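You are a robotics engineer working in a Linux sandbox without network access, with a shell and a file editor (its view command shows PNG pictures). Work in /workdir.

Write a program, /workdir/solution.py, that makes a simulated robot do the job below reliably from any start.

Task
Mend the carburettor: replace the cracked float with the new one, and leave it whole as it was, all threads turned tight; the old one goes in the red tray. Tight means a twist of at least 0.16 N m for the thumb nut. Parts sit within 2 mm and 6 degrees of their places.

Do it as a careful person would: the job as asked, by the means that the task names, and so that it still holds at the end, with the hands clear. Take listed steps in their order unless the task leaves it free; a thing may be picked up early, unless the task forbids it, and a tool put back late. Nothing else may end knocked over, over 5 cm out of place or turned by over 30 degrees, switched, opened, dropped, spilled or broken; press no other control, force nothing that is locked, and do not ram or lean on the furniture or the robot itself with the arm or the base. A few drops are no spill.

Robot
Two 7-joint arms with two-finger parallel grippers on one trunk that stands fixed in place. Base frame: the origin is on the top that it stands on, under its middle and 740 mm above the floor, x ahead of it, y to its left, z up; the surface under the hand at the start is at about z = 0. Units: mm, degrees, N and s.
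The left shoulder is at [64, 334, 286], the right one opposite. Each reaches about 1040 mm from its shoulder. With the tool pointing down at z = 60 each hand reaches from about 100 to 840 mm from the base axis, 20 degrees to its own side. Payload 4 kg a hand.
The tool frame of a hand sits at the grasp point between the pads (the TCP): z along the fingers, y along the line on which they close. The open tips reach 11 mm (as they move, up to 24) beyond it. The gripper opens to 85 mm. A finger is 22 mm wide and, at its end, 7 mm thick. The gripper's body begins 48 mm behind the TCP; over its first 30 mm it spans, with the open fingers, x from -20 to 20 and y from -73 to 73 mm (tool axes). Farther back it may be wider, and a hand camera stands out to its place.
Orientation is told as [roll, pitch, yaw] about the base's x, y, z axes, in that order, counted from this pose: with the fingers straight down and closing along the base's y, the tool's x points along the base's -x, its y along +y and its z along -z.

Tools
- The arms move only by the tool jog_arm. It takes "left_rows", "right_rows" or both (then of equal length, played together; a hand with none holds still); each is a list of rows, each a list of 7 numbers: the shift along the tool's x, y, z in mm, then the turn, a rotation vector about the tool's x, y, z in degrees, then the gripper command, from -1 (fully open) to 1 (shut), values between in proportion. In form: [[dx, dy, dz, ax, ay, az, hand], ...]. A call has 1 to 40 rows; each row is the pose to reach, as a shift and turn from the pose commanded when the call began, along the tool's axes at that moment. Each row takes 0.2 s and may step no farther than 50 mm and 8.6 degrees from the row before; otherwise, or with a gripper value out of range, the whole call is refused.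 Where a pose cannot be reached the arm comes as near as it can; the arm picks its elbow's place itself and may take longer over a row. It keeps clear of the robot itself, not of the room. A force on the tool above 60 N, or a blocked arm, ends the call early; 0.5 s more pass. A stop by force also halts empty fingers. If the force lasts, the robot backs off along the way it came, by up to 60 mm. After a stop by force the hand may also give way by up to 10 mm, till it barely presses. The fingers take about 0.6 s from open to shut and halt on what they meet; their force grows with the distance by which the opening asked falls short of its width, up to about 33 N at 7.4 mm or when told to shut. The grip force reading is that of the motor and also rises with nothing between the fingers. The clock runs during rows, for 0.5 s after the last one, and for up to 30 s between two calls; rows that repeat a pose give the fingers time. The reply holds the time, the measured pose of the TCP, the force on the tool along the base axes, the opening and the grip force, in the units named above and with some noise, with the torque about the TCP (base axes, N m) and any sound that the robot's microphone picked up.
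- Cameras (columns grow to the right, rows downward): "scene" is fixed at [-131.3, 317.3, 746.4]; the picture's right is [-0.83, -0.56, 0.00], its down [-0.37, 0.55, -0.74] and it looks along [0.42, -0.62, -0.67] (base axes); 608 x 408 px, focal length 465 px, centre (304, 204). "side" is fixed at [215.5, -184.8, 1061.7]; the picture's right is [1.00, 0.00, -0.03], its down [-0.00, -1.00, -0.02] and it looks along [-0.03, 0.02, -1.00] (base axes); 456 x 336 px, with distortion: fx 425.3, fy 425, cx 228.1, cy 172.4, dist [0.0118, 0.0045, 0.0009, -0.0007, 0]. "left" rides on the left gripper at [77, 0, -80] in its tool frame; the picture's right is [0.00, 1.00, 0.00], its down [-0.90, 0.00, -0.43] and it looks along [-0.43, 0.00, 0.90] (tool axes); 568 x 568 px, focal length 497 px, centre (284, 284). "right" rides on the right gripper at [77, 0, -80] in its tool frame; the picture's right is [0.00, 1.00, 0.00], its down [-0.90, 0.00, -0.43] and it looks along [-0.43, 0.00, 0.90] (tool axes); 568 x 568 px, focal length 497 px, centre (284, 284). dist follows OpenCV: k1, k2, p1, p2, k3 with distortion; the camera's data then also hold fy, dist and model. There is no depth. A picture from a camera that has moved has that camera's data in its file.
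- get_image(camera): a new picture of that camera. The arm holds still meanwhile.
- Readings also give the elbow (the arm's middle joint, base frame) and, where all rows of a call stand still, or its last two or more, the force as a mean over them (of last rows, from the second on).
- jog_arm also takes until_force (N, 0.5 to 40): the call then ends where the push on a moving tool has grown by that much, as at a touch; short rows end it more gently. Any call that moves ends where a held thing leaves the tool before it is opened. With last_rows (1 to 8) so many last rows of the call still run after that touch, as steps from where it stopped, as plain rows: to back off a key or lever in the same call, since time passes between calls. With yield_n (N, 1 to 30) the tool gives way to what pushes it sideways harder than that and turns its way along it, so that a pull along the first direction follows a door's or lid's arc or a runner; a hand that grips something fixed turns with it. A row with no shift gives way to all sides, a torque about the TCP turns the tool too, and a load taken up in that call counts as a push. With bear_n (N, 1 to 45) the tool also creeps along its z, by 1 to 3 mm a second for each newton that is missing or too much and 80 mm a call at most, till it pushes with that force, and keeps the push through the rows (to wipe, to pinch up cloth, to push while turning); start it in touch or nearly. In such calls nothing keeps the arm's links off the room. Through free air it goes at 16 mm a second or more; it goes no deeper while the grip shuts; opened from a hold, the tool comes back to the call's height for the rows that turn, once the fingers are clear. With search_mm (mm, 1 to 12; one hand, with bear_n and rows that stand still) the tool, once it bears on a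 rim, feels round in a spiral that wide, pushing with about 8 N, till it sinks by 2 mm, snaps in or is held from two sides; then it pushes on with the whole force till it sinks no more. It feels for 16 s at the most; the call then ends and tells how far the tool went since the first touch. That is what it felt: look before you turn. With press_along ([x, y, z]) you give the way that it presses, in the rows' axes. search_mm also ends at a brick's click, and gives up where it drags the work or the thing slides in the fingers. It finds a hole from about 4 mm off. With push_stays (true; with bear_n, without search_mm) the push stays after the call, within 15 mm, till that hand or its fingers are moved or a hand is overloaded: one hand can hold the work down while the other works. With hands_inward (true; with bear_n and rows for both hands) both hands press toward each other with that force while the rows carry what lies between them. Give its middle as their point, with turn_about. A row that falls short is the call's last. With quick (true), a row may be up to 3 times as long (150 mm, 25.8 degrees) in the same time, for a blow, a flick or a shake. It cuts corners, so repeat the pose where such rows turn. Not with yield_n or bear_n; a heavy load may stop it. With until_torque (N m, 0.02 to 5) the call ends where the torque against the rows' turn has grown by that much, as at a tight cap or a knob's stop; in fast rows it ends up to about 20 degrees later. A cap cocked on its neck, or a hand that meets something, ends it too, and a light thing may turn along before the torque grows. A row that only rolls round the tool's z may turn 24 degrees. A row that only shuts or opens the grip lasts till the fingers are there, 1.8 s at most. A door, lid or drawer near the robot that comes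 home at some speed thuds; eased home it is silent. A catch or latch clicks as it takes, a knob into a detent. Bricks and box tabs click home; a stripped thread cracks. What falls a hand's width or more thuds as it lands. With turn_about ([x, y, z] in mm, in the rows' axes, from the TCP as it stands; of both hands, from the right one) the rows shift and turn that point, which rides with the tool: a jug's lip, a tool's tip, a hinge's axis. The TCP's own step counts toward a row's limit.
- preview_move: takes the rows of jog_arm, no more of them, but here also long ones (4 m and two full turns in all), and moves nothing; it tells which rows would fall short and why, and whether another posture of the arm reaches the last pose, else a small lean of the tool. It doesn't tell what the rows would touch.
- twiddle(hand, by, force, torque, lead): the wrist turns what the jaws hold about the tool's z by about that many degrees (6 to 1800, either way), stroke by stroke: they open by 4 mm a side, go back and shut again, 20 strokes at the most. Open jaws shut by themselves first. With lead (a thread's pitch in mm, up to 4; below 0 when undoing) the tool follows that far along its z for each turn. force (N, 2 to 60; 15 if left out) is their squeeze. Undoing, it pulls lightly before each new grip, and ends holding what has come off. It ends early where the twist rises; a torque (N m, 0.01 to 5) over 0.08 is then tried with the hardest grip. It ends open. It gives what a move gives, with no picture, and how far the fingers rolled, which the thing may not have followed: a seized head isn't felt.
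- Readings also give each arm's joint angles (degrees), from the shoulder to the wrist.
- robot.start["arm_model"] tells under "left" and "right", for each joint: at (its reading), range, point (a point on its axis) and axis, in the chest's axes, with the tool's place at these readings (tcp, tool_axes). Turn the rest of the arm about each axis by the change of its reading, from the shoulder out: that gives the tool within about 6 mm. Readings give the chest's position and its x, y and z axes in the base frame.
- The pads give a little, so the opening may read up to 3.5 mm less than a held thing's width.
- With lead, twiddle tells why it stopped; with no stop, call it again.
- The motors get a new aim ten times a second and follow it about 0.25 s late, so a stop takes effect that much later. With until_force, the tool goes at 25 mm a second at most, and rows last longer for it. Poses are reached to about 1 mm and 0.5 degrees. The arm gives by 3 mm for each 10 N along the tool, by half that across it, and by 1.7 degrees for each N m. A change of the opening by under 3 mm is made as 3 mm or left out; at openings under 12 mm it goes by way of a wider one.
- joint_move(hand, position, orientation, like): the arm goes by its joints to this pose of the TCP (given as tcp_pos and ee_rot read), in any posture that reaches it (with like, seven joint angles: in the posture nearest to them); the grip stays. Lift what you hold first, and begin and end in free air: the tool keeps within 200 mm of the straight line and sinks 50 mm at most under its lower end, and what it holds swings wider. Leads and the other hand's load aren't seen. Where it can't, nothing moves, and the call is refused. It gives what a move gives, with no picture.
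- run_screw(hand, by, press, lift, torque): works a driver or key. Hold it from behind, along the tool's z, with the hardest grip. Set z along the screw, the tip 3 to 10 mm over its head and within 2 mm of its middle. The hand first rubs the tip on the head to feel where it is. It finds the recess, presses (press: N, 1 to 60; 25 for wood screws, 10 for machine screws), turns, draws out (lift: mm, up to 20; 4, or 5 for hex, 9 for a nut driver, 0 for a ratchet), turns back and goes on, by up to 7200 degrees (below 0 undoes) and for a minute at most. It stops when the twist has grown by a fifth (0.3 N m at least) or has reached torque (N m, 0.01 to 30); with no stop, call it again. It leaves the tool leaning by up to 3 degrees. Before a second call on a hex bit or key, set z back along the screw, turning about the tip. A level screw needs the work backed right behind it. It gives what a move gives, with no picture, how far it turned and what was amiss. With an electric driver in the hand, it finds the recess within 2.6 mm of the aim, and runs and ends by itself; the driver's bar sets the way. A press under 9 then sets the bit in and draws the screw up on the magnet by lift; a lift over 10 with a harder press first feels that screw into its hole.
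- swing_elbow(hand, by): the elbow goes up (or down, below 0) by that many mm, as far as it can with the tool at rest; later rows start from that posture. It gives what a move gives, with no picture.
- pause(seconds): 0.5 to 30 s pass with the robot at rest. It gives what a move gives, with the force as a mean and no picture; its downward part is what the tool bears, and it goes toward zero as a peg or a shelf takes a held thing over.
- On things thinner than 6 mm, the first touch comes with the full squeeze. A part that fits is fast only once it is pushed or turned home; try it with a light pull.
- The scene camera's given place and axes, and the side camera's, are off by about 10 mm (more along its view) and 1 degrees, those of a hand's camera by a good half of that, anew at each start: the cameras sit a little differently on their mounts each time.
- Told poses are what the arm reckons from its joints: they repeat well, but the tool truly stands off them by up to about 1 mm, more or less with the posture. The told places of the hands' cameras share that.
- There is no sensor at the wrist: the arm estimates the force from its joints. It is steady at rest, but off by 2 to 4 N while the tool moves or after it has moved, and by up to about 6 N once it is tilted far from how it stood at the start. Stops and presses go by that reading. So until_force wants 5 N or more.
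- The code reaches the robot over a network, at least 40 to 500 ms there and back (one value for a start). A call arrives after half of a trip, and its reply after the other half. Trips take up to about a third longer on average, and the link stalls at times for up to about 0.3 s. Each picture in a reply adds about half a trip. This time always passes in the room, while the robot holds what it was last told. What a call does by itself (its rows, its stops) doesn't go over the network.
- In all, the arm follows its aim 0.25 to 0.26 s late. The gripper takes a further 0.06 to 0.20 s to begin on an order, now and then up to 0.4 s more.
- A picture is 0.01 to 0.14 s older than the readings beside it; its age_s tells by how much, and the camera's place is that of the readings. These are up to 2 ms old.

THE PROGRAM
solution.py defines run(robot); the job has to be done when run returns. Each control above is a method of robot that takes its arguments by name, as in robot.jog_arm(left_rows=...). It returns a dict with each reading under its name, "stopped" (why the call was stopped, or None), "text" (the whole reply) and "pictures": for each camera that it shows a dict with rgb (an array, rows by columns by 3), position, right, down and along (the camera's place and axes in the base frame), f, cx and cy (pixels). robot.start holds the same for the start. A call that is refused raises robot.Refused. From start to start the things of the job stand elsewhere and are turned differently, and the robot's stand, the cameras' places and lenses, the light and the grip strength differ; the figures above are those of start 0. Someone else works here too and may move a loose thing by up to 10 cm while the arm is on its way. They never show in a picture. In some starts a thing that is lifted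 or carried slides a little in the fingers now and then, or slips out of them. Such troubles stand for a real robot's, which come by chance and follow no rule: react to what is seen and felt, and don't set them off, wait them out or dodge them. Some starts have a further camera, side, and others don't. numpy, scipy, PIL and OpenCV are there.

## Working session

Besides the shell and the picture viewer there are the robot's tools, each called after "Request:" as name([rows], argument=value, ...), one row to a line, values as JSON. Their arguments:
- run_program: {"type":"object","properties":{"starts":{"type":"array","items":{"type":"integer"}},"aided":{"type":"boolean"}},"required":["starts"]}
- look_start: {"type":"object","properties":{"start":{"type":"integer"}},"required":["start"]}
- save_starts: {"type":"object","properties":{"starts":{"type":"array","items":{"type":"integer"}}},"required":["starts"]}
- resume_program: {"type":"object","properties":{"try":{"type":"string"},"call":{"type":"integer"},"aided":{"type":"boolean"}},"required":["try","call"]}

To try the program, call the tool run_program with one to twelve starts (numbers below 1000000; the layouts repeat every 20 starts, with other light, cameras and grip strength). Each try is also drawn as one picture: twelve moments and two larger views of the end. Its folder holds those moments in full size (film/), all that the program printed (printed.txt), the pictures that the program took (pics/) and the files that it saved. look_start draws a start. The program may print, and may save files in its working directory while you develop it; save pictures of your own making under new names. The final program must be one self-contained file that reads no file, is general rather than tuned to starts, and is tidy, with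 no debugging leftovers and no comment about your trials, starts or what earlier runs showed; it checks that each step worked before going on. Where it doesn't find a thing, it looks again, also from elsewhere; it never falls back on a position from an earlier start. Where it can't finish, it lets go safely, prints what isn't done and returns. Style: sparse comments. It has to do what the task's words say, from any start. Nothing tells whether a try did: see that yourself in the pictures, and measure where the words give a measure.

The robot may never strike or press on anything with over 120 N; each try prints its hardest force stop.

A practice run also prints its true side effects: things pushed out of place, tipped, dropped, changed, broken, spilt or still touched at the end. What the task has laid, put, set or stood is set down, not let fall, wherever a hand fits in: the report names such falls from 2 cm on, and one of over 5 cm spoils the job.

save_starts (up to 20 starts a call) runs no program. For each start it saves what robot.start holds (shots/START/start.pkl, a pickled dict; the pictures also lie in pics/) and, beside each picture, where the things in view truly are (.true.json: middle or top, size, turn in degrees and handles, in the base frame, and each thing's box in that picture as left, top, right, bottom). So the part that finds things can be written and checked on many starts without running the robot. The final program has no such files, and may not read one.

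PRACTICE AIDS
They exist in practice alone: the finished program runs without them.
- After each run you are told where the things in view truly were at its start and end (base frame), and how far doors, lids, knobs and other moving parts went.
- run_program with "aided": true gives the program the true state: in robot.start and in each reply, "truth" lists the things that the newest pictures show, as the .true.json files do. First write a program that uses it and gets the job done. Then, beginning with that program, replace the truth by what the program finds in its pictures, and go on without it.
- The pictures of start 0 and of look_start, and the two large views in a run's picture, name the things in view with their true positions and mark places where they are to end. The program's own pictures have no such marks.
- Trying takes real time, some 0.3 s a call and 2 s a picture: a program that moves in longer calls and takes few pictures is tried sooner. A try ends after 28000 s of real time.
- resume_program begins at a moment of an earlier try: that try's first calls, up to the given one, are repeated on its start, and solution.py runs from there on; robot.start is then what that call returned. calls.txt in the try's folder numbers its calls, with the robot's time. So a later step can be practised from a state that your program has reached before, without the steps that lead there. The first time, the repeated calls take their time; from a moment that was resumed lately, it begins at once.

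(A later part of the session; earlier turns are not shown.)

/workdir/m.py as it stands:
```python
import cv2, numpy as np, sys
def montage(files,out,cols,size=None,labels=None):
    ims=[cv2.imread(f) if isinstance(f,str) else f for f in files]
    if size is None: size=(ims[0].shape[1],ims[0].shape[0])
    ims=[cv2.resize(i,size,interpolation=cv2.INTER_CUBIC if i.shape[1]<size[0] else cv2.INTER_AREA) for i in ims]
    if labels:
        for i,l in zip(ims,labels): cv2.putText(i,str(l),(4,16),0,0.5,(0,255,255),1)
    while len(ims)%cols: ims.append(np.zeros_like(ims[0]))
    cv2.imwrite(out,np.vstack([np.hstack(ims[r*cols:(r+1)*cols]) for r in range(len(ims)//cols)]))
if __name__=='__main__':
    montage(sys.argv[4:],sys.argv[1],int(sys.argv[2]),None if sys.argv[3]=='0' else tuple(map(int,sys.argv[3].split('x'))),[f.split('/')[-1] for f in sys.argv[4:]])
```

```bash
cd /workdir && sed -n '421,$p' dev/p4_job.py; cat dev/spy.py dev/lib.py
```

```text
        arm, kind = self.arm, part.kind
        clear = kind.seat + kind.grip + kind.lead + 3
        if not part.hold[2]:
            self.travel(part.seat.level(clear + 14))
            for nudge in NUDGES:
                seen = self.in_hand(part)
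                if seen is None:
                    break
                turn = wrap(part.seat_yaw - bearing(seen.axes[:, 0]), 180) if kind is COVER else 0.0
                home = Pose(part.seat.p - spin(UP * turn) @ (seen.top - arm.p) + nudge, arm.pose.heading + turn)
                arm.move(home.level(arm.pose.p[2]))
                if not arm.feel(clear, 8):
                    break
                arm.settle()
                arm.feel(home.p[2] - 2, 10)
                if kind is NUT and arm.p[2] < home.p[2] + kind.lead - 1.3 and self.start_thread():
                    return self.run_down(part)
                if kind is not NUT and arm.p[2] < home.p[2] + 3:
                    return self.leave_seated(part)
                arm.feel(clear, 18)
                arm.move(Pose(at(home.p, clear), part.seat.heading))
            arm.feel(clear + 14, 18)
        self.lay_aside(part)
        return False

    def leave_seated(self, part):
        self.arm.open_to(part.kind.opening)
        self.held, part.top, part.yaw = None, part.seat.p, part.seat_yaw
        return self.gauge(part) and abs(part.top[2] - part.kind.seat) < 2

    def start_thread(self):
        """Turn the nut onto its stud, and try it with a light pull."""
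        arm = self.arm
        arm.move(arm.pose.shifted(-0.7 * UP))
        arm.roll(STROKE, STROKE / 360)
        return not arm.feel(arm.pose.p[2] + 6, 7)

    def run_down(self, nut):
        """Screw the nut on till it has stopped sinking."""
        arm, seated = self.arm, 0
        self.held, nut.top = None, at(nut.seat.p, arm.p[2] - NUT.grip)
        for _ in range(24):
            arm.open_to(NUT.opening)
            arm.roll(-STROKE)
            if not self.gauge(nut):
                nut.top = at(nut.top, max(nut.top[2] - STROKE / 360, NUT.seat))
            seated += nut.top[2] < NUT.seat + 0.6
            if seated == 3:
                return True
            arm.move(nut.seat.level(nut.top[2] + NUT.grip))
            if not arm.shut(NUT):
                break
            arm.roll(STROKE, min(STROKE / 360, nut.top[2] - NUT.seat))
        raise Trouble(f"the {nut.name} does not go down its stud")

    def tighten(self, nut):
        arm = self.arm
        for _ in range(4):
            self.reach(nut)
            arm.call("twiddle", hand=arm.side, by=120, force=20, lead=1.0, torque=TIGHT)
            tight = "rose to the torque" in arm.state["text"]
            arm.sync()
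            arm.move(nut.seat.level(NUT.seat + NUT.grip))
            if tight and self.gauge(nut) and nut.top[2] < NUT.seat + 1.2:
                return
        raise Trouble(f"the {nut.name} does not come tight")

    def withdraw(self):
        """Set down what is still held, and lift the open hand clear."""
        arm = self.arm
        if self.held:
            with suppress(Trouble, Slipped, self.robot.Refused):
                self.lay_aside(self.held)
        if arm.load:
            with suppress(Slipped):
                arm.feel(arm.load.height + arm.load.grip - 3, 6)
            arm.open_to(min(arm.width + 14, 85))
        arm.move(*arm.arc(arm.pose, arm.pose.level(max(arm.p[2], 300))))


def run(robot):
    job = Job(robot)
    steps = list(job.steps())
    try:
        while steps:
            steps[0][1]()
            steps.pop(0)
        print("The float is replaced and both nuts are tight.")
    except (Trouble, Slipped, robot.Refused) as trouble:
        print(f"Stopped: {trouble}. Not done: " + "; ".join(name for name, _ in steps))
    if job.arm:
        job.withdraw()


import pickle as _pickle, time as _time, traceback as _tb
_lines = []; _print = print; _S = {}
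np.set_printoptions(precision=1, suppress=True, linewidth=220)
def note(*a, loud=False):
    spy = _S['spy']; l = f"{len(spy.log):4d} {spy.last['t']:6.1f} " + '  ' * _S.get('depth', 0) + ' '.join(str(x) for x in a); _lines.append(l)
    if loud: _print(l[:260])
def extra(o):
    known = ('left_', 'right_', 'chest', 't:', 'right joints allow', 'left joints allow')
    return ' | '.join(l for l in o['text'].split('\n') if l and not l.startswith(known))
class Spy:
    def __init__(s, robot):
        s._r = robot; s.start = robot.start; s.Refused = robot.Refused; s.log = []; s.last = robot.start; s.tag = ''; s.truth = robot.start.get('truth'); s.hook = None
    def __getattr__(s, name):
        def f(**kw):
            if s.hook: kw = s.hook(name, kw) or kw
            o = getattr(s._r, name)(**kw)
            if name not in ('get_image', 'preview_move'): s.last = o
            if o.get('truth') is not None: s.truth = o['truth']
            s.log.append(dict(n=len(s.log) + 1, call=name, kw=kw, tag=s.tag, out={k: v for k, v in o.items() if k != 'pictures'}))
            x = extra(o)
            if name != 'get_image' and x and 'as much as was asked' not in x: note('!', name, x[:400], loud=name != 'twiddle' or 'rose to the torque' not in x)
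            return o
        return f
_TN = {'first nut': 'thumb nut', 'second nut': 'thumb nut', 'cover': 'float chamber cover'}
def _true(part, near=None):
    c = [t for t in _S['spy'].truth or [] if t['name'] == _TN.get(part.name, part.name) and 'centre' in t]
    near = part.top if near is None else near
    if not c or near is None: return ''
    t = min(c, key=lambda t: apart(t['centre'], near)); return f"true {t['centre']} yaw {t['yaw']} tilt {t['tilt']}"
def _fmt(x):
    if isinstance(x, Part): return x.name
    if isinstance(x, Kind): return 'kind'
    if isinstance(x, View): return 'view'
    if isinstance(x, Pose): return f'P{x.p} h{x.heading:.0f} l{x.lean:.0f}'
    if isinstance(x, Fit): return f'F{x.top} s{x.support:.2f}'
    if isinstance(x, Match): return f'M{x.place} y{x.yaw:.0f} s{x.score:.2f}'
    if isinstance(x, float): return f'{x:.1f}'
    if callable(x): return x.__name__
    return str(x)
_fits = []
_refine = View.refine
def _spy_refine(s, kind, top, axes, freedoms):
    f = _refine(s, kind, top, axes, freedoms); _fits.append(f)
    _S['refs'].append(dict(n=len(_S['spy'].log), kind=[k for k in ('NUT', 'COVER', 'RING', 'NEW_FLOAT', 'OLD_FLOAT') if globals()[k] is kind][0], tag=_S['spy'].tag, top=f.top, axes=f.axes, support=f.support, dof=len(freedoms)))
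    return f
View.refine = _spy_refine
_LOUD = {'find', 'find_tray_again'}
def _wrap(cls, name, enter=False):
    g = getattr(cls, name)
    def f(s, *a, **kw):
        spy = _S['spy']; args = ' '.join(_fmt(x) for x in a); old = spy.tag
        if cls is Job: spy.tag = old + '/' + name
        if enter: note('>', name, args); _S['depth'] = _S.get('depth', 0) + 1
        k = len(_fits)
        try: r = g(s, *a, **kw)
        except Exception as e:
            if enter: _S['depth'] -= 1
            note('x', name, args, repr(e), loud=name in ('take', 'fit', 'lay_aside', 'lay_in_tray')); raise
        finally: spy.tag = old
        if enter: _S['depth'] -= 1
        arm = s if cls is Arm else s.arm; more = ''
        if name in ('measure', 'gauge'): more = f"top {a[0].top} yaw {a[0].yaw:.1f} s{max(x.support for x in _fits[k:]):.2f} {_true(a[0])}"
        if name == 'in_hand':
            exp = arm.p + arm.axes @ a[0].hold[0]; fr, fl = _fits[-2:]
            more = f"free {(fr.top - exp) @ arm.axes} pitch {turn_of(fr.axes @ (arm.axes @ a[0].hold[1]).T) @ arm.axes[:, 1]:.1f} s{fr.support:.2f} flat {(fl.top - exp) @ arm.axes} s{fl.support:.2f} off {a[0].hold[0]} {_true(a[0], exp)}"
        if name == 'see_tray': more = f"{_fmt(s.tray)} true {[(t['centre'], t['yaw']) for t in spy.truth or [] if t['name'] == 'red tray' and 'centre' in t][:1]}"
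        if name == 'calibrate': more = f"mount {s.mount} carb {s.carb} shift {s.scene_shift} leaflet {_fmt(s.room.leaflet)} bare {0 if s.bare is None else len(s.bare)} {arm.side}"; _S['cal'] = dict(mount=s.mount, table=s.table, shift=s.scene_shift, side=arm.side, bare=s.bare, leaflet=tuple(s.room.leaflet or ()))
        if cls is Arm or name == 'travel': more = f"at {arm.p} err {arm.p - arm.pose.p} tw {arm.twist(arm.pose):.0f} w {arm.width} F {arm.read('wrist_force')} g {arm.read('finger_force')} E {np.round(arm.read('elbow'))}"
        bad = r is False and name in ('measure', 'gauge', 'take', 'fit', 'shut', 'see_tray', 'set_down', 'calibrate', 'start_thread', 'leave_seated', 'in_tray') or name == 'in_hand' and r is None
        note('<' if enter else '.', name, args, '->', _fmt(r), more, loud=bad)
        return r
    setattr(cls, name, f)
for _n in ('feel', 'settle', 'shut'): _wrap(Arm, _n)
for _n in ('travel', 'measure', 'gauge', 'in_hand', 'see_tray', 'start_thread', 'leave_seated', 'in_tray', 'set_down'): _wrap(Job, _n)
for _n in ('calibrate', 'bring', 'take', 'find', 'find_tray', 'lay_aside', 'lay_in_tray', 'fit', 'tighten', 'withdraw'): _wrap(Job, _n, True)
_run = run
def _hook(spy): return None
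def run(robot):
    spy = _S['spy'] = Spy(robot); _S['refs'] = []; spy.hook = _hook(spy); t0 = _time.process_time()
    try: _run(spy)
    except Exception: _print(_tb.format_exc()[-1500:])
    finally:
        _print('calls', len(spy.log), 't', spy.last['t'], 'cpu', round(_time.process_time() - t0))
        _pickle.dump(dict(start={k: v for k, v in spy.start.items() if k != 'pictures'}, log=spy.log, refs=_S['refs'], cal=_S.get('cal')), open('log.pkl', 'wb')); open('notes.txt', 'w').write('\n'.join(_lines) + '\n')
import sys; sys.path[:0]=['/workdir','/workdir/dev']
import pickle, glob, json, os
exec(''.join(open(f'/workdir/dev/{f}.py').read() for f in ('p0_head','p1_vision','p2_room','p3_motion','p4_job')))
from m import montage
np.set_printoptions(precision=2,suppress=True,linewidth=220)
KINDS={k:globals()[k] for k in ('NUT','COVER','RING','NEW_FLOAT','OLD_FLOAT')}
def loadpic(png):
    d=json.load(open(png.replace('.png','.json'))); d['rgb']=cv2.imread(png)[...,::-1].copy(); return d
class Run:
        s.path=path; s.D=pickle.load(open(f'{path}/log.pkl','rb')); s.cal=s.D.get('cal')
        files=sorted((f for f in glob.glob(f'{path}/pics/*.png') if not os.path.basename(f).startswith('000')),key=lambda f:int(os.path.basename(f).split('_')[0]))
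        ns=[e['n'] for e in s.D['log'] if e['call']=='get_image']; s.file=dict(zip(ns,files))
    def view(s,n): return View(loadpic(s.file[n]),s.cal['mount'],s.cal['table'])
    def best(s,kind,tags=('measure',)):
        out={}
        for r in s.D['refs']:
            if r['kind']==kind and r['tag'].split('/')[-1] in tags and r['n'] in s.file and (r['n'] not in out or r['support']>out[r['n']]['support']): out[r['n']]=r
        return list(out.values())
def overlay(v,kind,top,axes,half=None,size=420):
    pts,_=outline(kind,top,axes,v.eye); px=v.project(top+pts@axes.T); c=(px.max(0)+px.min(0))/2; half=half or np.ptp(px,axis=0).max()/2*1.3
    k=size/2/half; M=np.array([[k,0,size/2-k*c[0]],[0,k,size/2-k*c[1]]])
    im=cv2.warpAffine(np.clip(v.rgb[...,::-1],0,255).astype(np.uint8),M,(size,size),flags=cv2.INTER_CUBIC)
    for p in px: cv2.circle(im,tuple(np.round((M@[*p,1])*8).astype(int)),7,(255,0,255),-1,cv2.LINE_AA,3)
    return im
```

```bash
cd /workdir && ls runs/ && sed -n 1,200p runs/015_start13/notes.txt | cut -c1-230 | tail -60
```

```text
002_start0
003_start0
004_start0
005_start0
006_start0
007_start0
008_start0
009_start0
010_start0
011_start0
012_start14
012_start3
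012_start4
012_start6
013_start21
013_start22
013_start25
013_start27
013_start28
013_start29
013_start30
013_start31
013_start33
013_start35
013_start38
013_start39
014_start0
014_start14
014_start4
015_start0
015_start1
015_start10
015_start11
015_start13
015_start2
015_start3
015_start4
015_start5
015_start6
015_start7
015_start9
 208  342.9     . measure cover view 14 -> True top [575.  -74.6  36. ] yaw -37.6 s0.62 true [574.0, -74.0, 20.0] yaw -38.0 tilt 0
 208  342.9   < lay_aside cover -> True 
 208  342.9 < bring cover f -> None 
 208  342.9 > bring baffle ring f
 208  342.9   > take baffle ring
 210  347.5     . travel P[450.6  19.7 174.5] h-0 l0 -> None at [450.   19.3 174.7] err [-0.6 -0.4  0.2] tw 38 w 40.8 F [-0.3 -0.4 -0.7] g 0.1 E [164.  74. 603.]
 212  348.3     . measure baffle ring view 5 -> True top [451.1  19.4 114. ] yaw -0.0 s0.91 true [450.0, 20.0, 110.0] yaw 0.0 tilt 0
 214  352.4     . feel 129.5 10 -> True at [451.4  19.  128.5] err [ 0.3 -0.4 -1. ] tw 38 w 40.8 F [-0.8  1.1  0.2] g 0.1 E [175.  57. 585.]
 216  353.2     . measure baffle ring view 4 -> True top [450.9  19.5 114. ] yaw -0.0 s0.88 true [450.0, 20.0, 110.0] yaw 0.0 tilt 0
 221  358.4     . settle  -> None at [450.3  19.5 128.7] err [-0.6 -0.  -0.8] tw 38 w 40.8 F [ 1.4  2.  -0.1] g 0.0 E [175.  58. 585.]
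 222  359.7     . shut kind -> True at [450.3  19.5 128.8] err [-0.6 -0.  -0.7] tw 38 w 26.8 F [1.1 1.9 0.2] g 36.0 E [175.  58. 585.]
 223  361.1     . feel 144.1 18 -> True at [450.8  19.4 143.9] err [-0.1 -0.1 -0.2] tw 38 w 26.8 F [ 0.6  0.4 -0.8] g 36.1 E [171.  63. 592.]
 223  361.1   < take baffle ring -> True 
 223  361.1   > lay_aside baffle ring
 224  365.4     . travel P[365.  -90.   69.5] h-54 l0 -> None at [365.  -90.3  68.6] err [ 0.  -0.3 -0.9] tw 0 w 26.8 F [0.3 0.5 1.2] g 36.3 E [148.  33. 570.]
 226  370.0     . feel 19.5 6 -> False at [365.6 -89.9  24.5] err [0.6 0.1 0. ] tw 0 w 26.8 F [0.4 1.3 2.2] g 35.9 E [158.  14. 546.]
 228  372.2     . set_down baffle ring P[365.  -90.   24.5] h-54 l0 0.0 -> True 
 230  373.1     . measure baffle ring view 14 -> True top [365.  -89.5   9. ] yaw -53.8 s0.98 true [364.0, -89.0, 5.0] yaw -54.0 tilt 0
 230  373.1   < lay_aside baffle ring -> True 
 230  373.1 < bring baffle ring f -> None 
 230  373.1 > bring cracked float f
 230  373.1   > take cracked float
 232  378.4     . travel P[450.6  19.7 155. ] h-0 l0 -> None at [450.8  20.4 155. ] err [0.2 0.7 0. ] tw 38 w 58.0 F [-1.  0.  2.] g 0.0 E [168.  64. 594.]
 234  379.2     . measure cracked float view 5 -> True top [450.9  19.7 102. ] yaw -0.0 s0.78 true [450.0, 20.0, 93.0] yaw 0.0 tilt 0
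 236  383.4     . feel 110.0 10 -> True at [450.9  20.  109.5] err [-0.   0.3 -0.5] tw 38 w 58.0 F [0.3 0.7 1.4] g 0.1 E [181.  51. 577.]
 238  384.2     . measure cracked float view 4 -> True top [450.8  19.6 102. ] yaw -0.0 s0.60 true [450.0, 20.0, 93.0] yaw 0.0 tilt 0
 239  385.3     . settle  -> None at [450.9  19.8 109.7] err [ 0.1  0.2 -0.3] tw 38 w 58.0 F [0.2 0.4 1.5] g 0.1 E [181.  51. 577.]
 240  386.8     . shut kind -> True at [450.9  19.8 109.8] err [ 0.1  0.2 -0.2] tw 38 w 44.0 F [-0.4  0.8  1.4] g 35.8 E [181.  51. 577.]
 241  389.2     . feel 146.0 18 -> True at [450.5  19.7 146. ] err [-0.3  0.1  0. ] tw 38 w 44.0 F [ 1.9  1.3 -0.9] g 35.7 E [169.  61. 590.]
 241  389.2   < take cracked float -> True 
 241  389.2   > lay_in_tray cracked float
 241  389.2     > find_tray 
 243  394.3       . travel P[743. -81. 210.] h-31 l25 -> None at [742.3 -80.8 209.4] err [-0.7  0.2 -0.6] tw 0 w 44.0 F [-0.6  1.5  0.3] g 35.9 E [332.  85. 493.]
 245  395.1       . see_tray view [739.2 -76.5   0. ] 12 -> True M[738.7 -78.6   0. ] y12 s1.12 true [([738.0, -78.0, 14.0], 16.0)]
 245  395.1     < find_tray  -> None 
 246  398.1     . travel P[734.5 -76.   81.5] h-31 l16 -> None at [734.4 -75.5  81.3] err [-0.1  0.5 -0.2] tw 0 w 44.0 F [ 0.1 -0.1  2. ] g 35.9 E [367.  74. 418.]
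 248  399.0     . see_tray view [738.7 -78.6   0. ] 40 -> True M[735.5 -80.2   0. ] y17 s1.37 true [([738.0, -78.0, 14.0], 16.0)]
 250  403.6     . feel 31.1 6 -> True at [734.8 -76.2  33.9] err [ 0.3 -0.2  2.8] tw 0 w 44.0 F [-1.1  1.   4.6] g 35.9 E [371.  69. 397.]
 252  405.9     . set_down cracked float P[734.5 -76.   36.5] h-31 l16 4.0 -> True 
 253  407.7     . travel P[734.5 -76.  130. ] h-31 l16 -> None at [734.4 -75.7 130.3] err [-0.1  0.3  0.3] tw 0 w 58.0 F [-0.2  0.8  0. ] g 0.1 E [370.  87. 435.]
 255  408.6     . measure cracked float view 16 -> True top [739.6 -80.   22. ] yaw -31.1 s0.94 true [739.0, -79.0, 13.0] yaw -32.0 tilt 0
 255  408.6     . see_tray view [735.5 -80.2   0. ] 40 -> True M[737.2 -78.7   0. ] y12 s1.61 true [([738.0, -78.0, 14.0], 16.0)]
 255  408.6     . in_tray cracked float -> True 
 255  408.6   < lay_in_tray cracked float -> True 
 255  408.6 < bring cracked float f -> None 
 255  408.6 > bring new float f
 255  408.6   > take new float
 255  408.6     > find new float
 257  413.4       . travel P[ 399.5 -162.   210. ] h-55 l0 -> None at [ 399.3 -161.7  210. ] err [-0.2  0.3  0. ] tw 0 w 58.0 F [0.  0.6 1.3] g 0.0 E [155.  31. 566.]
 260  423.4       ! jog_arm stops so far: 1, the hardest at 84 N | stopped in row 40 (left hand): the force on the tool passed its limit at 84 N (the readings are from after the stop); the commanded pose is now the measured one
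 261  425.0       ! pause stops so far: 1, the hardest at 84 N
 262  426.6       ! jog_arm stops so far: 2, the hardest at 84 N | stopped in row 5 (left hand): the force on the tool passed its limit at 63 N (the readings are from after the stop); the commanded pose is now the measured one
 263  428.2       ! pause stops so far: 2, the hardest at 84 N
 263  428.2       x travel P[ 92. 594. 210.] h83 l0 Trouble('the arm was stopped on its way')
 263  428.2     x find new float Trouble('the arm was stopped on its way')
 263  428.2   x take new float Trouble('the arm was stopped on its way')
 263  428.2 x bring new float f Trouble('the arm was stopped on its way')
 263  428.2 > withdraw 
 264  429.2   ! jog_arm stops so far: 2, the hardest at 84 N
 264  429.2 < withdraw  -> None 
```

```bash
cd /workdir && grep -n -v "^ *[0-9]* *[0-9.]* *\. \(feel\|shut\|gauge\|settle\)" runs/015_start10/notes.txt | cut -c1-250 | tail -90
```

```text
221: 336  530.0   < fit baffle ring -> True 
222: 336  530.0 < bring baffle ring f -> None 
223: 336  530.0 > bring cover f
224: 336  530.0   > take cover
225: 339  537.3     . travel P[ 365.7 -300.1   83. ] h5 l0 -> None at [ 364.7 -299.6   83.5] err [-1.   0.5  0.5] tw -0 w 74.9 F [-0.8  0.   0.3] g 0.1 E [ 235. -394.  663.]
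226: 341  538.1     . measure cover view 14 -> True top [ 365.5 -300.2   36. ] yaw 5.0 s0.68 true [365.0, -299.0, 20.0] yaw -174.0 tilt 0
228: 345  543.1     . measure cover view 4 -> True top [ 365.5 -300.3   36. ] yaw 4.9 s0.57 true [365.0, -299.0, 20.0] yaw -174.0 tilt 0
231: 349  548.1   < take cover -> True 
232: 349  548.1   > fit cover
233: 350  553.1     . travel P[ 320.4 -150.4  184.5] h90 l0 -> None at [ 320.4 -150.2  183.8] err [-0.   0.2 -0.7] tw 55 w 55.8 F [ 0.5 -0.7 -1.5] g 37.7 E [ 211. -383.  675.]
234: 352  554.0     . in_hand cover -> F[ 320.7 -151.2  182.7] s0.52 free [-0.1  0.3 -1. ] pitch 0.1 s0.66 flat [-0.7  0.2 -0. ] s0.52 off [-0.1 -0.   1.6] true [320.0, -150.0, 167.0] yaw -89.0 tilt 0
239: 359  563.3     . leave_seated cover -> True 
240: 359  563.3   < fit cover -> True 
241: 359  563.3 < bring cover f -> None 
242: 359  563.3 > bring first nut f
243: 359  563.3   > take first nut
244: 362  570.3     . travel P[ 424.8 -225.8   71.5] h16 l0 -> None at [ 424.  -225.9   71.4] err [-0.8 -0.1 -0.1] tw 0 w 31.6 F [-0.9 -1.1 -0.6] g 0.1 E [ 294. -358.  634.]
245: 364  571.1     . measure first nut view 14 -> True top [ 424.7 -225.8   14. ] yaw -164.0 s0.87 true [425.0, -225.0, 7.0] yaw -65.0 tilt 0
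247: 368  576.1     . measure first nut view 4 -> True top [ 425.1 -225.8   14. ] yaw -164.0 s0.94 true [425.0, -225.0, 7.0] yaw -65.0 tilt 0
250: 374  582.3   < take first nut -> True 
251: 374  582.3   > fit first nut
252: 375  588.6     . travel P[ 320.4 -112.6  173. ] h145 l0 -> None at [ 320.  -111.3  173. ] err [-0.4  1.3  0. ] tw 105 w 22.2 F [-0.2 -0.3 -0.3] g 38.1 E [ 290. -385.  634.]
253: 377  589.4     . in_hand first nut -> F[ 319.3 -111.   160.8] s0.77 free [ 0.  -0.2  1.5] pitch 1.1 s0.96 flat [ 1.1 -0.2  0. ] s0.77 off [-0.1  0.  12.6] true [320.0, -111.0, 152.0] yaw 67.0 tilt 1
258: 389  600.9     . in_hand first nut -> F[ 320.7 -113.4  146.8] s0.77 free [-0.2 -0.1  1.2] pitch 1.6 s0.99 flat [ 0.7 -0.1  0. ] s0.77 off [-0.1  0.  12.6] true [321.0, -114.0, 138.0] yaw 67.0 tilt 2
263: 396  610.5     . start_thread  -> True 
287: 477  730.6   < fit first nut -> True 
288: 477  730.6 < bring first nut f -> None 
289: 477  730.6 > bring second nut f
290: 477  730.6   > take second nut
291: 478  735.5     . travel P[274.8 -31.4  71.5] h54 l0 -> None at [274.  -31.7  71.7] err [-0.8 -0.3  0.2] tw 0 w 32.4 F [ 1.3 -0.1  1.4] g 0.1 E [ 272. -220.  633.]
292: 480  736.3     . measure second nut view 14 -> True top [275.1 -31.4  14. ] yaw -125.8 s0.94 true [275.0, -31.0, 7.0] yaw -16.0 tilt 0
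294: 484  741.3     . measure second nut view 4 -> True top [275.  -31.6  14. ] yaw -125.8 s0.99 true [275.0, -31.0, 7.0] yaw -16.0 tilt 0
297: 486  743.6   < take second nut -> True 
298: 486  743.6   > fit second nut
299: 487  748.9     . travel P[ 320.2 -188.8  173. ] h134 l0 -> None at [ 319.4 -189.3  173. ] err [-0.8 -0.5  0. ] tw 105 w 22.6 F [ 0.3 -0.3 -0.3] g 37.9 E [ 226. -431.  659.]
300: 489  749.8     . in_hand second nut -> F[ 320.2 -190.1  160.7] s0.53 free [ 0.5 -0.3 -2.8] pitch -0.3 s0.97 flat [-1.3 -0.1  0. ] s0.53 off [ 0.1 -0.  12.2] true [319.0, -188.0, 156.0] yaw 61.0 tilt 0
305: 496  760.1     . start_thread  -> False 
307: 501  769.1     . in_hand second nut -> None free [ 0.6  0.  -3. ] pitch -0.4 s0.99 flat [-1.4  0.   0. ] s0.61 off [ 0.1 -0.  12.2] true [319.0, -188.0, 142.0] yaw 61.0 tilt 1
309: 502  770.8     > lay_aside second nut
310: 503  776.8       . travel P[ 425.  -225.    71.5] h16 l0 -> None at [ 424.5 -226.5   70.8] err [-0.5 -1.5 -0.7] tw 0 w 22.6 F [ 1.5 -0.2 -0.6] g 37.6 E [ 239. -156.  624.]
312: 507  783.8       . set_down second nut P[ 425.  -225.    26.5] h16 l0 0.0 -> True 
313: 509  784.7       . measure second nut view 14 -> True top [ 425.5 -226.    14. ] yaw -164.0 s0.99 true [425.0, -225.0, 7.0] yaw -56.0 tilt 0
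314: 509  784.7     < lay_aside second nut -> True 
315: 509  784.7   < fit second nut -> False 
316: 509  784.7   > take second nut
317: 510  786.6     . travel P[ 425.5 -226.    71.5] h16 l0 -> None at [ 425.1 -226.5   71.1] err [-0.4 -0.5 -0.4] tw 0 w 32.0 F [ 0.  -0.6 -0.1] g 0.1 E [ 240. -160.  626.]
318: 512  787.4     . measure second nut view 14 -> True top [ 425.5 -225.9   14. ] yaw -164.0 s0.97 true [425.0, -225.0, 7.0] yaw -56.0 tilt 0
320: 516  792.4     . measure second nut view 4 -> True top [ 425.4 -226.4   14. ] yaw -164.0 s0.98 true [425.0, -225.0, 7.0] yaw -56.0 tilt 0
323: 519  795.8   < take second nut -> True 
324: 519  795.8   > fit second nut
325: 520  797.0     ! jog_arm stopped in row 4 (right hand): the held thing left the tool; the commanded pose is now the measured one
326: 520  797.0     x travel P[ 320.2 -188.8  173. ] h134 l0 Slipped()
327: 520  797.0   x fit second nut Slipped()
328: 521  798.2   > find second nut
329: 522  800.3     . travel P[ 425.6 -226.6  210. ] h16 l0 -> None at [ 425.  -226.9  209.8] err [-0.6 -0.3 -0.2] tw 0 w 32.0 F [ 0.6 -0.1 -1. ] g 0.0 E [ 154. -209.  678.]
330: 524  801.1     . measure second nut view 6 -> True top [ 456.8 -260.8   14. ] yaw 0.0 s0.78 
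331: 524  801.1   < find second nut -> None 
332: 524  801.1   > take second nut
333: 525  804.0     . travel P[ 456.8 -260.8   71.5] h10 l0 -> None at [ 456.6 -261.4   71. ] err [-0.2 -0.6 -0.5] tw 0 w 32.0 F [ 1.2 -1.  -0.3] g 0.1 E [ 268. -171.  616.]
334: 527  804.8     . measure second nut view 14 -> True top [ 458.5 -261.2   14. ] yaw 0.0 s0.73 
336: 531  809.8     . measure second nut view 4 -> True top [ 459.7 -260.9   14. ] yaw 0.0 s0.57 
339: 533  812.3   < take second nut -> True 
340: 533  812.3   > fit second nut
341: 534  818.6     . travel P[ 320.2 -188.8  173. ] h134 l0 -> None at [ 319.6 -189.1  173.6] err [-0.6 -0.3  0.6] tw 105 w 22.6 F [ 0.  -0.9 -0.7] g 37.6 E [ 112. -279.  700.]
342: 536  819.4     . in_hand second nut -> None free [-3.6  0.1  3.6] pitch 0.3 s0.75 flat [-1.3  0.4  0. ] s0.55 off [-0.2 -0.  12.3] true [322.0, -192.0, 155.0] yaw -90.0 tilt 180
344: 537  820.5     > lay_aside second nut
345: 538  826.7       . travel P[ 425.  -225.    71.5] h16 l0 -> None at [ 424.7 -225.2   70.8] err [-0.3 -0.2 -0.7] tw 0 w 22.6 F [ 0.4  0.  -1. ] g 38.6 E [ 241. -165.  628.]
347: 542  833.4       . set_down second nut P[ 425.  -225.    26.5] h16 l0 0.0 -> True 
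348: 544  834.2       . measure second nut view 14 -> True top [ 423.9 -226.1   14. ] yaw 6.0 s0.77 true [421.0, -226.0, 7.0] yaw 153.0 tilt 180
349: 544  834.2     < lay_aside second nut -> True 
350: 544  834.2   < fit second nut -> False 
351: 544  834.2   > take second nut
352: 545  836.1     . travel P[ 423.9 -226.1   71.5] h16 l0 -> None at [ 423.6 -226.    71.7] err [-0.3  0.1  0.2] tw 0 w 31.6 F [ 1.5 -0.3 -0.4] g 0.0 E [ 241. -169.  630.]
353: 547  837.0     . measure second nut view 14 -> True top [ 423.7 -225.8   14. ] yaw 6.0 s0.74 true [421.0, -226.0, 7.0] yaw 153.0 tilt 180
355: 551  842.0     . measure second nut view 4 -> True top [ 424.4 -225.9   14. ] yaw 6.0 s0.56 true [421.0, -226.0, 7.0] yaw 153.0 tilt 180
358: 553  844.3   < take second nut -> True 
359: 553  844.3   > fit second nut
360: 554  848.3     ! jog_arm heard: thud | stopped in row 18 (right hand): the held thing left the tool; the commanded pose is now the measured one
361: 554  848.3     x travel P[ 320.2 -188.8  173. ] h134 l0 Slipped()
362: 554  848.3   x fit second nut Slipped()
363: 555  849.5   > find second nut
364: 556  853.0     . travel P[ 364.4 -199.6  210. ] h23 l0 -> None at [ 364.1 -199.7  210. ] err [-0.3 -0.1  0. ] tw 0 w 32.0 F [0.8 0.  0.6] g 0.0 E [ 111. -256.  697.]
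365: 558  853.8     . measure second nut view 6 -> False top [251.9 -75.1  14. ] yaw 0.0 s0.27 true [320.0, -112.0, 127.0] yaw 59.0 tilt 0
366: 558  853.8     . measure second nut view 6 -> True top [306.2 -97.1  14. ] yaw 0.0 s0.46 true [320.0, -112.0, 127.0] yaw 59.0 tilt 0
367: 558  853.8   < find second nut -> None 
368: 558  853.8   > take second nut
369: 558  853.8   x take second nut Trouble('there is no room to grip the second nut')
370: 558  853.8 x bring second nut f Trouble('there is no room to grip the second nut')
371: 558  853.8 > withdraw 
372: 559  855.6 < withdraw  -> None 
```

```bash
cd /workdir && for d in runs/013_* runs/014_* runs/015_*; do [ -f $d/notes.txt ] && grep -H -E "left the tool|in_hand .* None|-> False.*true|< fit .* False|< take .* False|start_thread  -> False|Trouble" $d/notes.txt | grep -v "feel\|x bring\|x take" | cut -c6-260; done
```

```text
014_start0/notes.txt: 194  310.0     . measure cover view 4 -> False top [ 319.6 -149.9  120. ] yaw 90.0 s0.38 true [320.0, -150.0, 104.0] yaw -90.0 tilt 0
014_start0/notes.txt: 266  408.7     . measure new float view 14 -> False top [247.6  70.4  18. ] yaw 0.0 s0.01 true [208.0, 132.0, 9.0] yaw 166.0 tilt 0
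014_start0/notes.txt: 313  466.4     . measure cover view 4 -> False top [168.6 -74.9  36. ] yaw 67.0 s0.40 true [170.0, -75.0, 20.0] yaw -113.0 tilt 0
014_start0/notes.txt: 321  474.8     . measure cover view 4 -> False top [168.4 -74.8  36. ] yaw 66.8 s0.36 true [170.0, -75.0, 20.0] yaw -113.0 tilt 0
014_start0/notes.txt: 329  483.5     . measure cover view 4 -> False top [168.5 -75.1  36. ] yaw 67.2 s0.37 true [170.0, -75.0, 20.0] yaw -113.0 tilt 0
014_start0/notes.txt: 337  491.9     . measure cover view 4 -> False top [168.4 -74.7  36. ] yaw 66.8 s0.37 true [170.0, -75.0, 20.0] yaw -113.0 tilt 0
014_start0/notes.txt: 345  500.4     . measure cover view 4 -> False top [168.6 -75.   36. ] yaw 67.3 s0.39 true [170.0, -75.0, 20.0] yaw -113.0 tilt 0
014_start0/notes.txt: 353  508.9     . measure cover view 4 -> False top [168.7 -75.   36. ] yaw 67.1 s0.38 true [170.0, -75.0, 20.0] yaw -113.0 tilt 0
014_start14/notes.txt: 274  482.6   < fit new float -> False 
014_start14/notes.txt: 337  568.0     ! jog_arm stopped in row 6 (left hand): the held thing left the tool; the commanded pose is now the measured one
014_start4/notes.txt: 271  447.9     . gauge new float -> False top [550.5  20.4 102. ] yaw 0.0 s0.35 true [550.0, 21.0, 93.0] yaw 39.0 tilt 0
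014_start4/notes.txt: 271  447.9   < fit new float -> False 
014_start4/notes.txt: 317  504.5     . measure cover view 4 -> False top [ 544.8 -134.9   36. ] yaw 25.0 s0.41 true [545.0, -135.0, 20.0] yaw 25.0 tilt 0
014_start4/notes.txt: 325  513.3     . measure cover view 4 -> False top [ 544.8 -134.8   36. ] yaw 24.4 s0.41 true [545.0, -135.0, 20.0] yaw 25.0 tilt 0
014_start4/notes.txt: 333  522.1     . measure cover view 4 -> False top [ 544.6 -134.7   36. ] yaw 24.5 s0.43 true [545.0, -135.0, 20.0] yaw 25.0 tilt 0
014_start4/notes.txt: 341  530.9     . measure cover view 4 -> False top [ 544.6 -134.7   36. ] yaw 24.6 s0.40 true [545.0, -135.0, 20.0] yaw 25.0 tilt 0
014_start4/notes.txt: 349  539.7     . measure cover view 4 -> False top [ 544.7 -134.6   36. ] yaw 24.5 s0.44 true [545.0, -135.0, 20.0] yaw 25.0 tilt 0
014_start4/notes.txt: 357  548.5     . measure cover view 4 -> False top [ 544.7 -134.6   36. ] yaw 24.5 s0.44 true [545.0, -135.0, 20.0] yaw 25.0 tilt 0
015_start0/notes.txt: 273  417.0     . in_hand new float -> None free [ 0.2 -0.9 -3.8] pitch 0.5 s0.92 flat [-2.5 -1.6  0. ] s0.34 off [-0.2  0.   7.8] true [319.0, -150.0, 144.0] yaw -163.0 tilt 0
015_start0/notes.txt: 280  427.7   < fit new float -> False 
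015_start0/notes.txt: 303  453.3     . gauge new float -> False top [ 318.9 -148.9  102. ] yaw 0.0 s0.39 true [319.0, -150.0, 93.0] yaw -159.0 tilt 0
015_start0/notes.txt: 303  453.3   < fit new float -> False 
015_start0/notes.txt: 363  523.1     . in_hand cover -> None free [ 0.7 -0.7  3.4] pitch 0.4 s0.67 flat [ 2.   1.9 -0. ] s0.30 off [-0.2 -0.   2.1] true [319.0, -150.0, 163.0] yaw -94.0 tilt 0
015_start0/notes.txt: 371  534.2   < fit cover -> False 
015_start0/notes.txt: 382  546.0     ! jog_arm stopped in row 4 (right hand): the held thing left the tool; the commanded pose is now the measured one
015_start1/notes.txt: 275  461.8     . in_hand new float -> None free [ 1.1  0.  -3.8] pitch -0.1 s0.96 flat [-1.1  0.5 -0. ] s0.46 off [0.1 0.  7.5] true [320.0, -149.0, 143.0] yaw -70.0 tilt 0
015_start1/notes.txt: 283  475.5   < fit new float -> False 
015_start1/notes.txt: 306  506.9     . measure baffle ring view 14 -> False top [215.2 -60.7   9. ] yaw 60.4 s0.15 true [122.0, -91.0, 5.0] yaw -116.0 tilt 0
015_start1/notes.txt: 329  540.6   < fit baffle ring -> False 
015_start10/notes.txt: 223  376.6     ! jog_arm heard: thud | stopped in row 9 (right hand): the held thing left the tool; the commanded pose is now the measured one
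015_start10/notes.txt: 294  478.2   < fit new float -> False 
015_start10/notes.txt: 496  760.1     . start_thread  -> False 
015_start10/notes.txt: 501  769.1     . in_hand second nut -> None free [ 0.6  0.  -3. ] pitch -0.4 s0.99 flat [-1.4  0.   0. ] s0.61 off [ 0.1 -0.  12.2] true [319.0, -188.0, 142.0] yaw 61.0 tilt 1
015_start10/notes.txt: 509  784.7   < fit second nut -> False 
015_start10/notes.txt: 520  797.0     ! jog_arm stopped in row 4 (right hand): the held thing left the tool; the commanded pose is now the measured one
015_start10/notes.txt: 536  819.4     . in_hand second nut -> None free [-3.6  0.1  3.6] pitch 0.3 s0.75 flat [-1.3  0.4  0. ] s0.55 off [-0.2 -0.  12.3] true [322.0, -192.0, 155.0] yaw -90.0 tilt 180
015_start10/notes.txt: 544  834.2   < fit second nut -> False 
015_start10/notes.txt: 554  848.3     ! jog_arm heard: thud | stopped in row 18 (right hand): the held thing left the tool; the commanded pose is now the measured one
015_start10/notes.txt: 558  853.8     . measure second nut view 6 -> False top [251.9 -75.1  14. ] yaw 0.0 s0.27 true [320.0, -112.0, 127.0] yaw 59.0 tilt 0
015_start13/notes.txt: 263  428.2       x travel P[ 92. 594. 210.] h83 l0 Trouble('the arm was stopped on its way')
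015_start13/notes.txt: 263  428.2     x find new float Trouble('the arm was stopped on its way')
015_start2/notes.txt: 283  519.9     . gauge new float -> False top [ 320.  -100.2  102. ] yaw 0.0 s0.35 true [321.0, -100.0, 93.0] yaw -40.0 tilt 0
015_start2/notes.txt: 283  519.9   < fit new float -> False 
015_start3/notes.txt: 336  594.5     . gauge cover -> False top [269.4 -99.6 120. ] yaw 90.1 s0.36 true [270.0, -99.0, 104.0] yaw -90.0 tilt 0
015_start3/notes.txt: 336  594.5   < fit cover -> False 
015_start4/notes.txt: 281  447.9     . gauge new float -> False top [550.5  20.4 102. ] yaw 0.0 s0.39 true [550.0, 20.0, 93.0] yaw 38.0 tilt 0
015_start4/notes.txt: 281  447.9   < fit new float -> False 
015_start5/notes.txt: 199  373.6     . measure cover view 4 -> False top [ 319.6 -198.7  120. ] yaw 90.0 s0.41 true [320.0, -200.0, 104.0] yaw -90.0 tilt 0
015_start5/notes.txt: 207  383.9     . measure cover view 4 -> False top [ 319.2 -198.7  120. ] yaw 89.8 s0.39 true [320.0, -200.0, 104.0] yaw -90.0 tilt 0
015_start5/notes.txt: 215  394.2     . measure cover view 4 -> False top [ 319.3 -198.7  120. ] yaw 89.8 s0.41 true [320.0, -200.0, 104.0] yaw -90.0 tilt 0
015_start5/notes.txt: 340  600.9     . measure cover view 4 -> False top [363.5 -44.4  36. ] yaw 42.7 s0.39 true [364.0, -46.0, 20.0] yaw -137.0 tilt 0
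015_start5/notes.txt: 348  611.3     . measure cover view 4 -> False top [363.7 -44.2  36. ] yaw 42.8 s0.39 true [364.0, -46.0, 20.0] yaw -137.0 tilt 0
015_start5/notes.txt: 356  621.7     . measure cover view 4 -> False top [363.6 -44.3  36. ] yaw 43.0 s0.39 true [364.0, -46.0, 20.0] yaw -137.0 tilt 0
015_start5/notes.txt: 364  632.0     . measure cover view 4 -> False top [363.9 -44.1  36. ] yaw 43.1 s0.42 true [364.0, -46.0, 20.0] yaw -137.0 tilt 0
015_start5/notes.txt: 372  642.4     . measure cover view 4 -> False top [363.9 -44.5  36. ] yaw 43.1 s0.39 true [364.0, -46.0, 20.0] yaw -137.0 tilt 0
015_start5/notes.txt: 380  652.8     . measure cover view 4 -> False top [363.9 -44.3  36. ] yaw 42.9 s0.41 true [364.0, -46.0, 20.0] yaw -137.0 tilt 0
015_start6/notes.txt: 288  517.7     . in_hand new float -> None free [ 0.2 -0.8  4.2] pitch 0.1 s0.93 flat [ 2.2 -1.3 -0. ] s0.47 off [ 0.7 -0.   7.3] true [261.0, -22.0, 135.0] yaw -149.0 tilt 0
015_start6/notes.txt: 296  532.6   < fit new float -> False 
015_start6/notes.txt: 485  838.9     . in_hand second nut -> None free [ 1.2 -0.5  3.4] pitch 0.8 s0.94 flat [ 3.1 -0.5 -0. ] s0.59 off [-0.2  0.  12. ] true [287.0, -48.0, 150.0] yaw 98.0 tilt 1
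015_start6/notes.txt: 493  854.4   < fit second nut -> False 
015_start7/notes.txt: 199  391.9     . measure cover view 4 -> False top [269.9 -49.7 120. ] yaw 89.8 s0.38 true [270.0, -50.0, 104.0] yaw -90.0 tilt 0
015_start7/notes.txt: 207  403.1     . measure cover view 4 -> False top [270.3 -49.7 120. ] yaw 89.9 s0.39 true [270.0, -50.0, 104.0] yaw -90.0 tilt 0
015_start7/notes.txt: 215  414.2     . measure cover view 4 -> False top [270.  -49.8 120. ] yaw 89.9 s0.36 true [270.0, -50.0, 104.0] yaw -90.0 tilt 0
015_start7/notes.txt: 223  425.4     . measure cover view 4 -> False top [270.  -49.6 120. ] yaw 89.9 s0.42 true [270.0, -50.0, 104.0] yaw -90.0 tilt 0
015_start7/notes.txt: 231  436.6     . measure cover view 4 -> False top [270.  -49.7 120. ] yaw 89.9 s0.37 true [270.0, -50.0, 104.0] yaw -90.0 tilt 0
015_start7/notes.txt: 239  447.8     . measure cover view 4 -> False top [270.  -49.7 120. ] yaw 89.9 s0.39 true [270.0, -50.0, 104.0] yaw -90.0 tilt 0
```

```bash
cd /workdir && ls runs/015_start10 runs/015_start10/film; cat runs/015_start10/printed.txt | cut -c1-250 | head -30; tail -5 runs/015_start10/calls.txt | cut -c1-300; du -sh runs; df -h /workdir | tail -1
```

```text
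runs/015_start10:
calls.txt
film
film.png
log.pkl
notes.txt
pics
printed.txt
solution.py

runs/015_start10/film:
00_0s.png
01_34s.png
02_74s.png
03_111s.png
04_160s.png
05_228s.png
06_289s.png
07_397s.png
08_526s.png
09_657s.png
10_768s.png
11_856s.png
 223  376.6     ! jog_arm heard: thud | stopped in row 9 (right hand): the held thing left the tool; the commanded pose is now the measured one
 223  376.6   x lay_aside baffle ring Slipped()
 294  478.2   < fit new float -> False 
 496  760.1     . start_thread  -> False 
 501  769.1     . in_hand second nut -> None free [ 0.6  0.  -3. ] pitch -0.4 s0.99 flat [-1.4  0.   0. ] s0.61 off [ 0.1 -0.  12.2] true [319.0, -188.0, 142.0] yaw 61.0 tilt 1
 509  784.7   < fit second nut -> False 
 520  797.0     ! jog_arm stopped in row 4 (right hand): the held thing left the tool; the commanded pose is now the measured one
 520  797.0   x fit second nut Slipped()
 536  819.4     . in_hand second nut -> None free [-3.6  0.1  3.6] pitch 0.3 s0.75 flat [-1.3  0.4  0. ] s0.55 off [-0.2 -0.  12.3] true [322.0, -192.0, 155.0] yaw -90.0 tilt 180
 544  834.2   < fit second nut -> False 
 554  848.3     ! jog_arm heard: thud | stopped in row 18 (right hand): the held thing left the tool; the commanded pose is now the measured one
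 554  848.3   x fit second nut Slipped()
 558  853.8     . measure second nut view 6 -> False top [251.9 -75.1  14. ] yaw 0.0 s0.27 true [320.0, -112.0, 127.0] yaw 59.0 tilt 0
 558  853.8   x take second nut Trouble('there is no room to grip the second nut')
Stopped: there is no room to grip the second nut. Not done: fit the second nut; tighten the first nut; tighten the second nut
calls 559 t 855.6 cpu 10
555 849.5 s jog_arm
556 853.0 s jog_arm
557 853.8 s jog_arm
558 854.0 s get_image
559 855.6 s jog_arm
1.1G	runs
/dev/vda        252G  2.6G   79G   4% /
```

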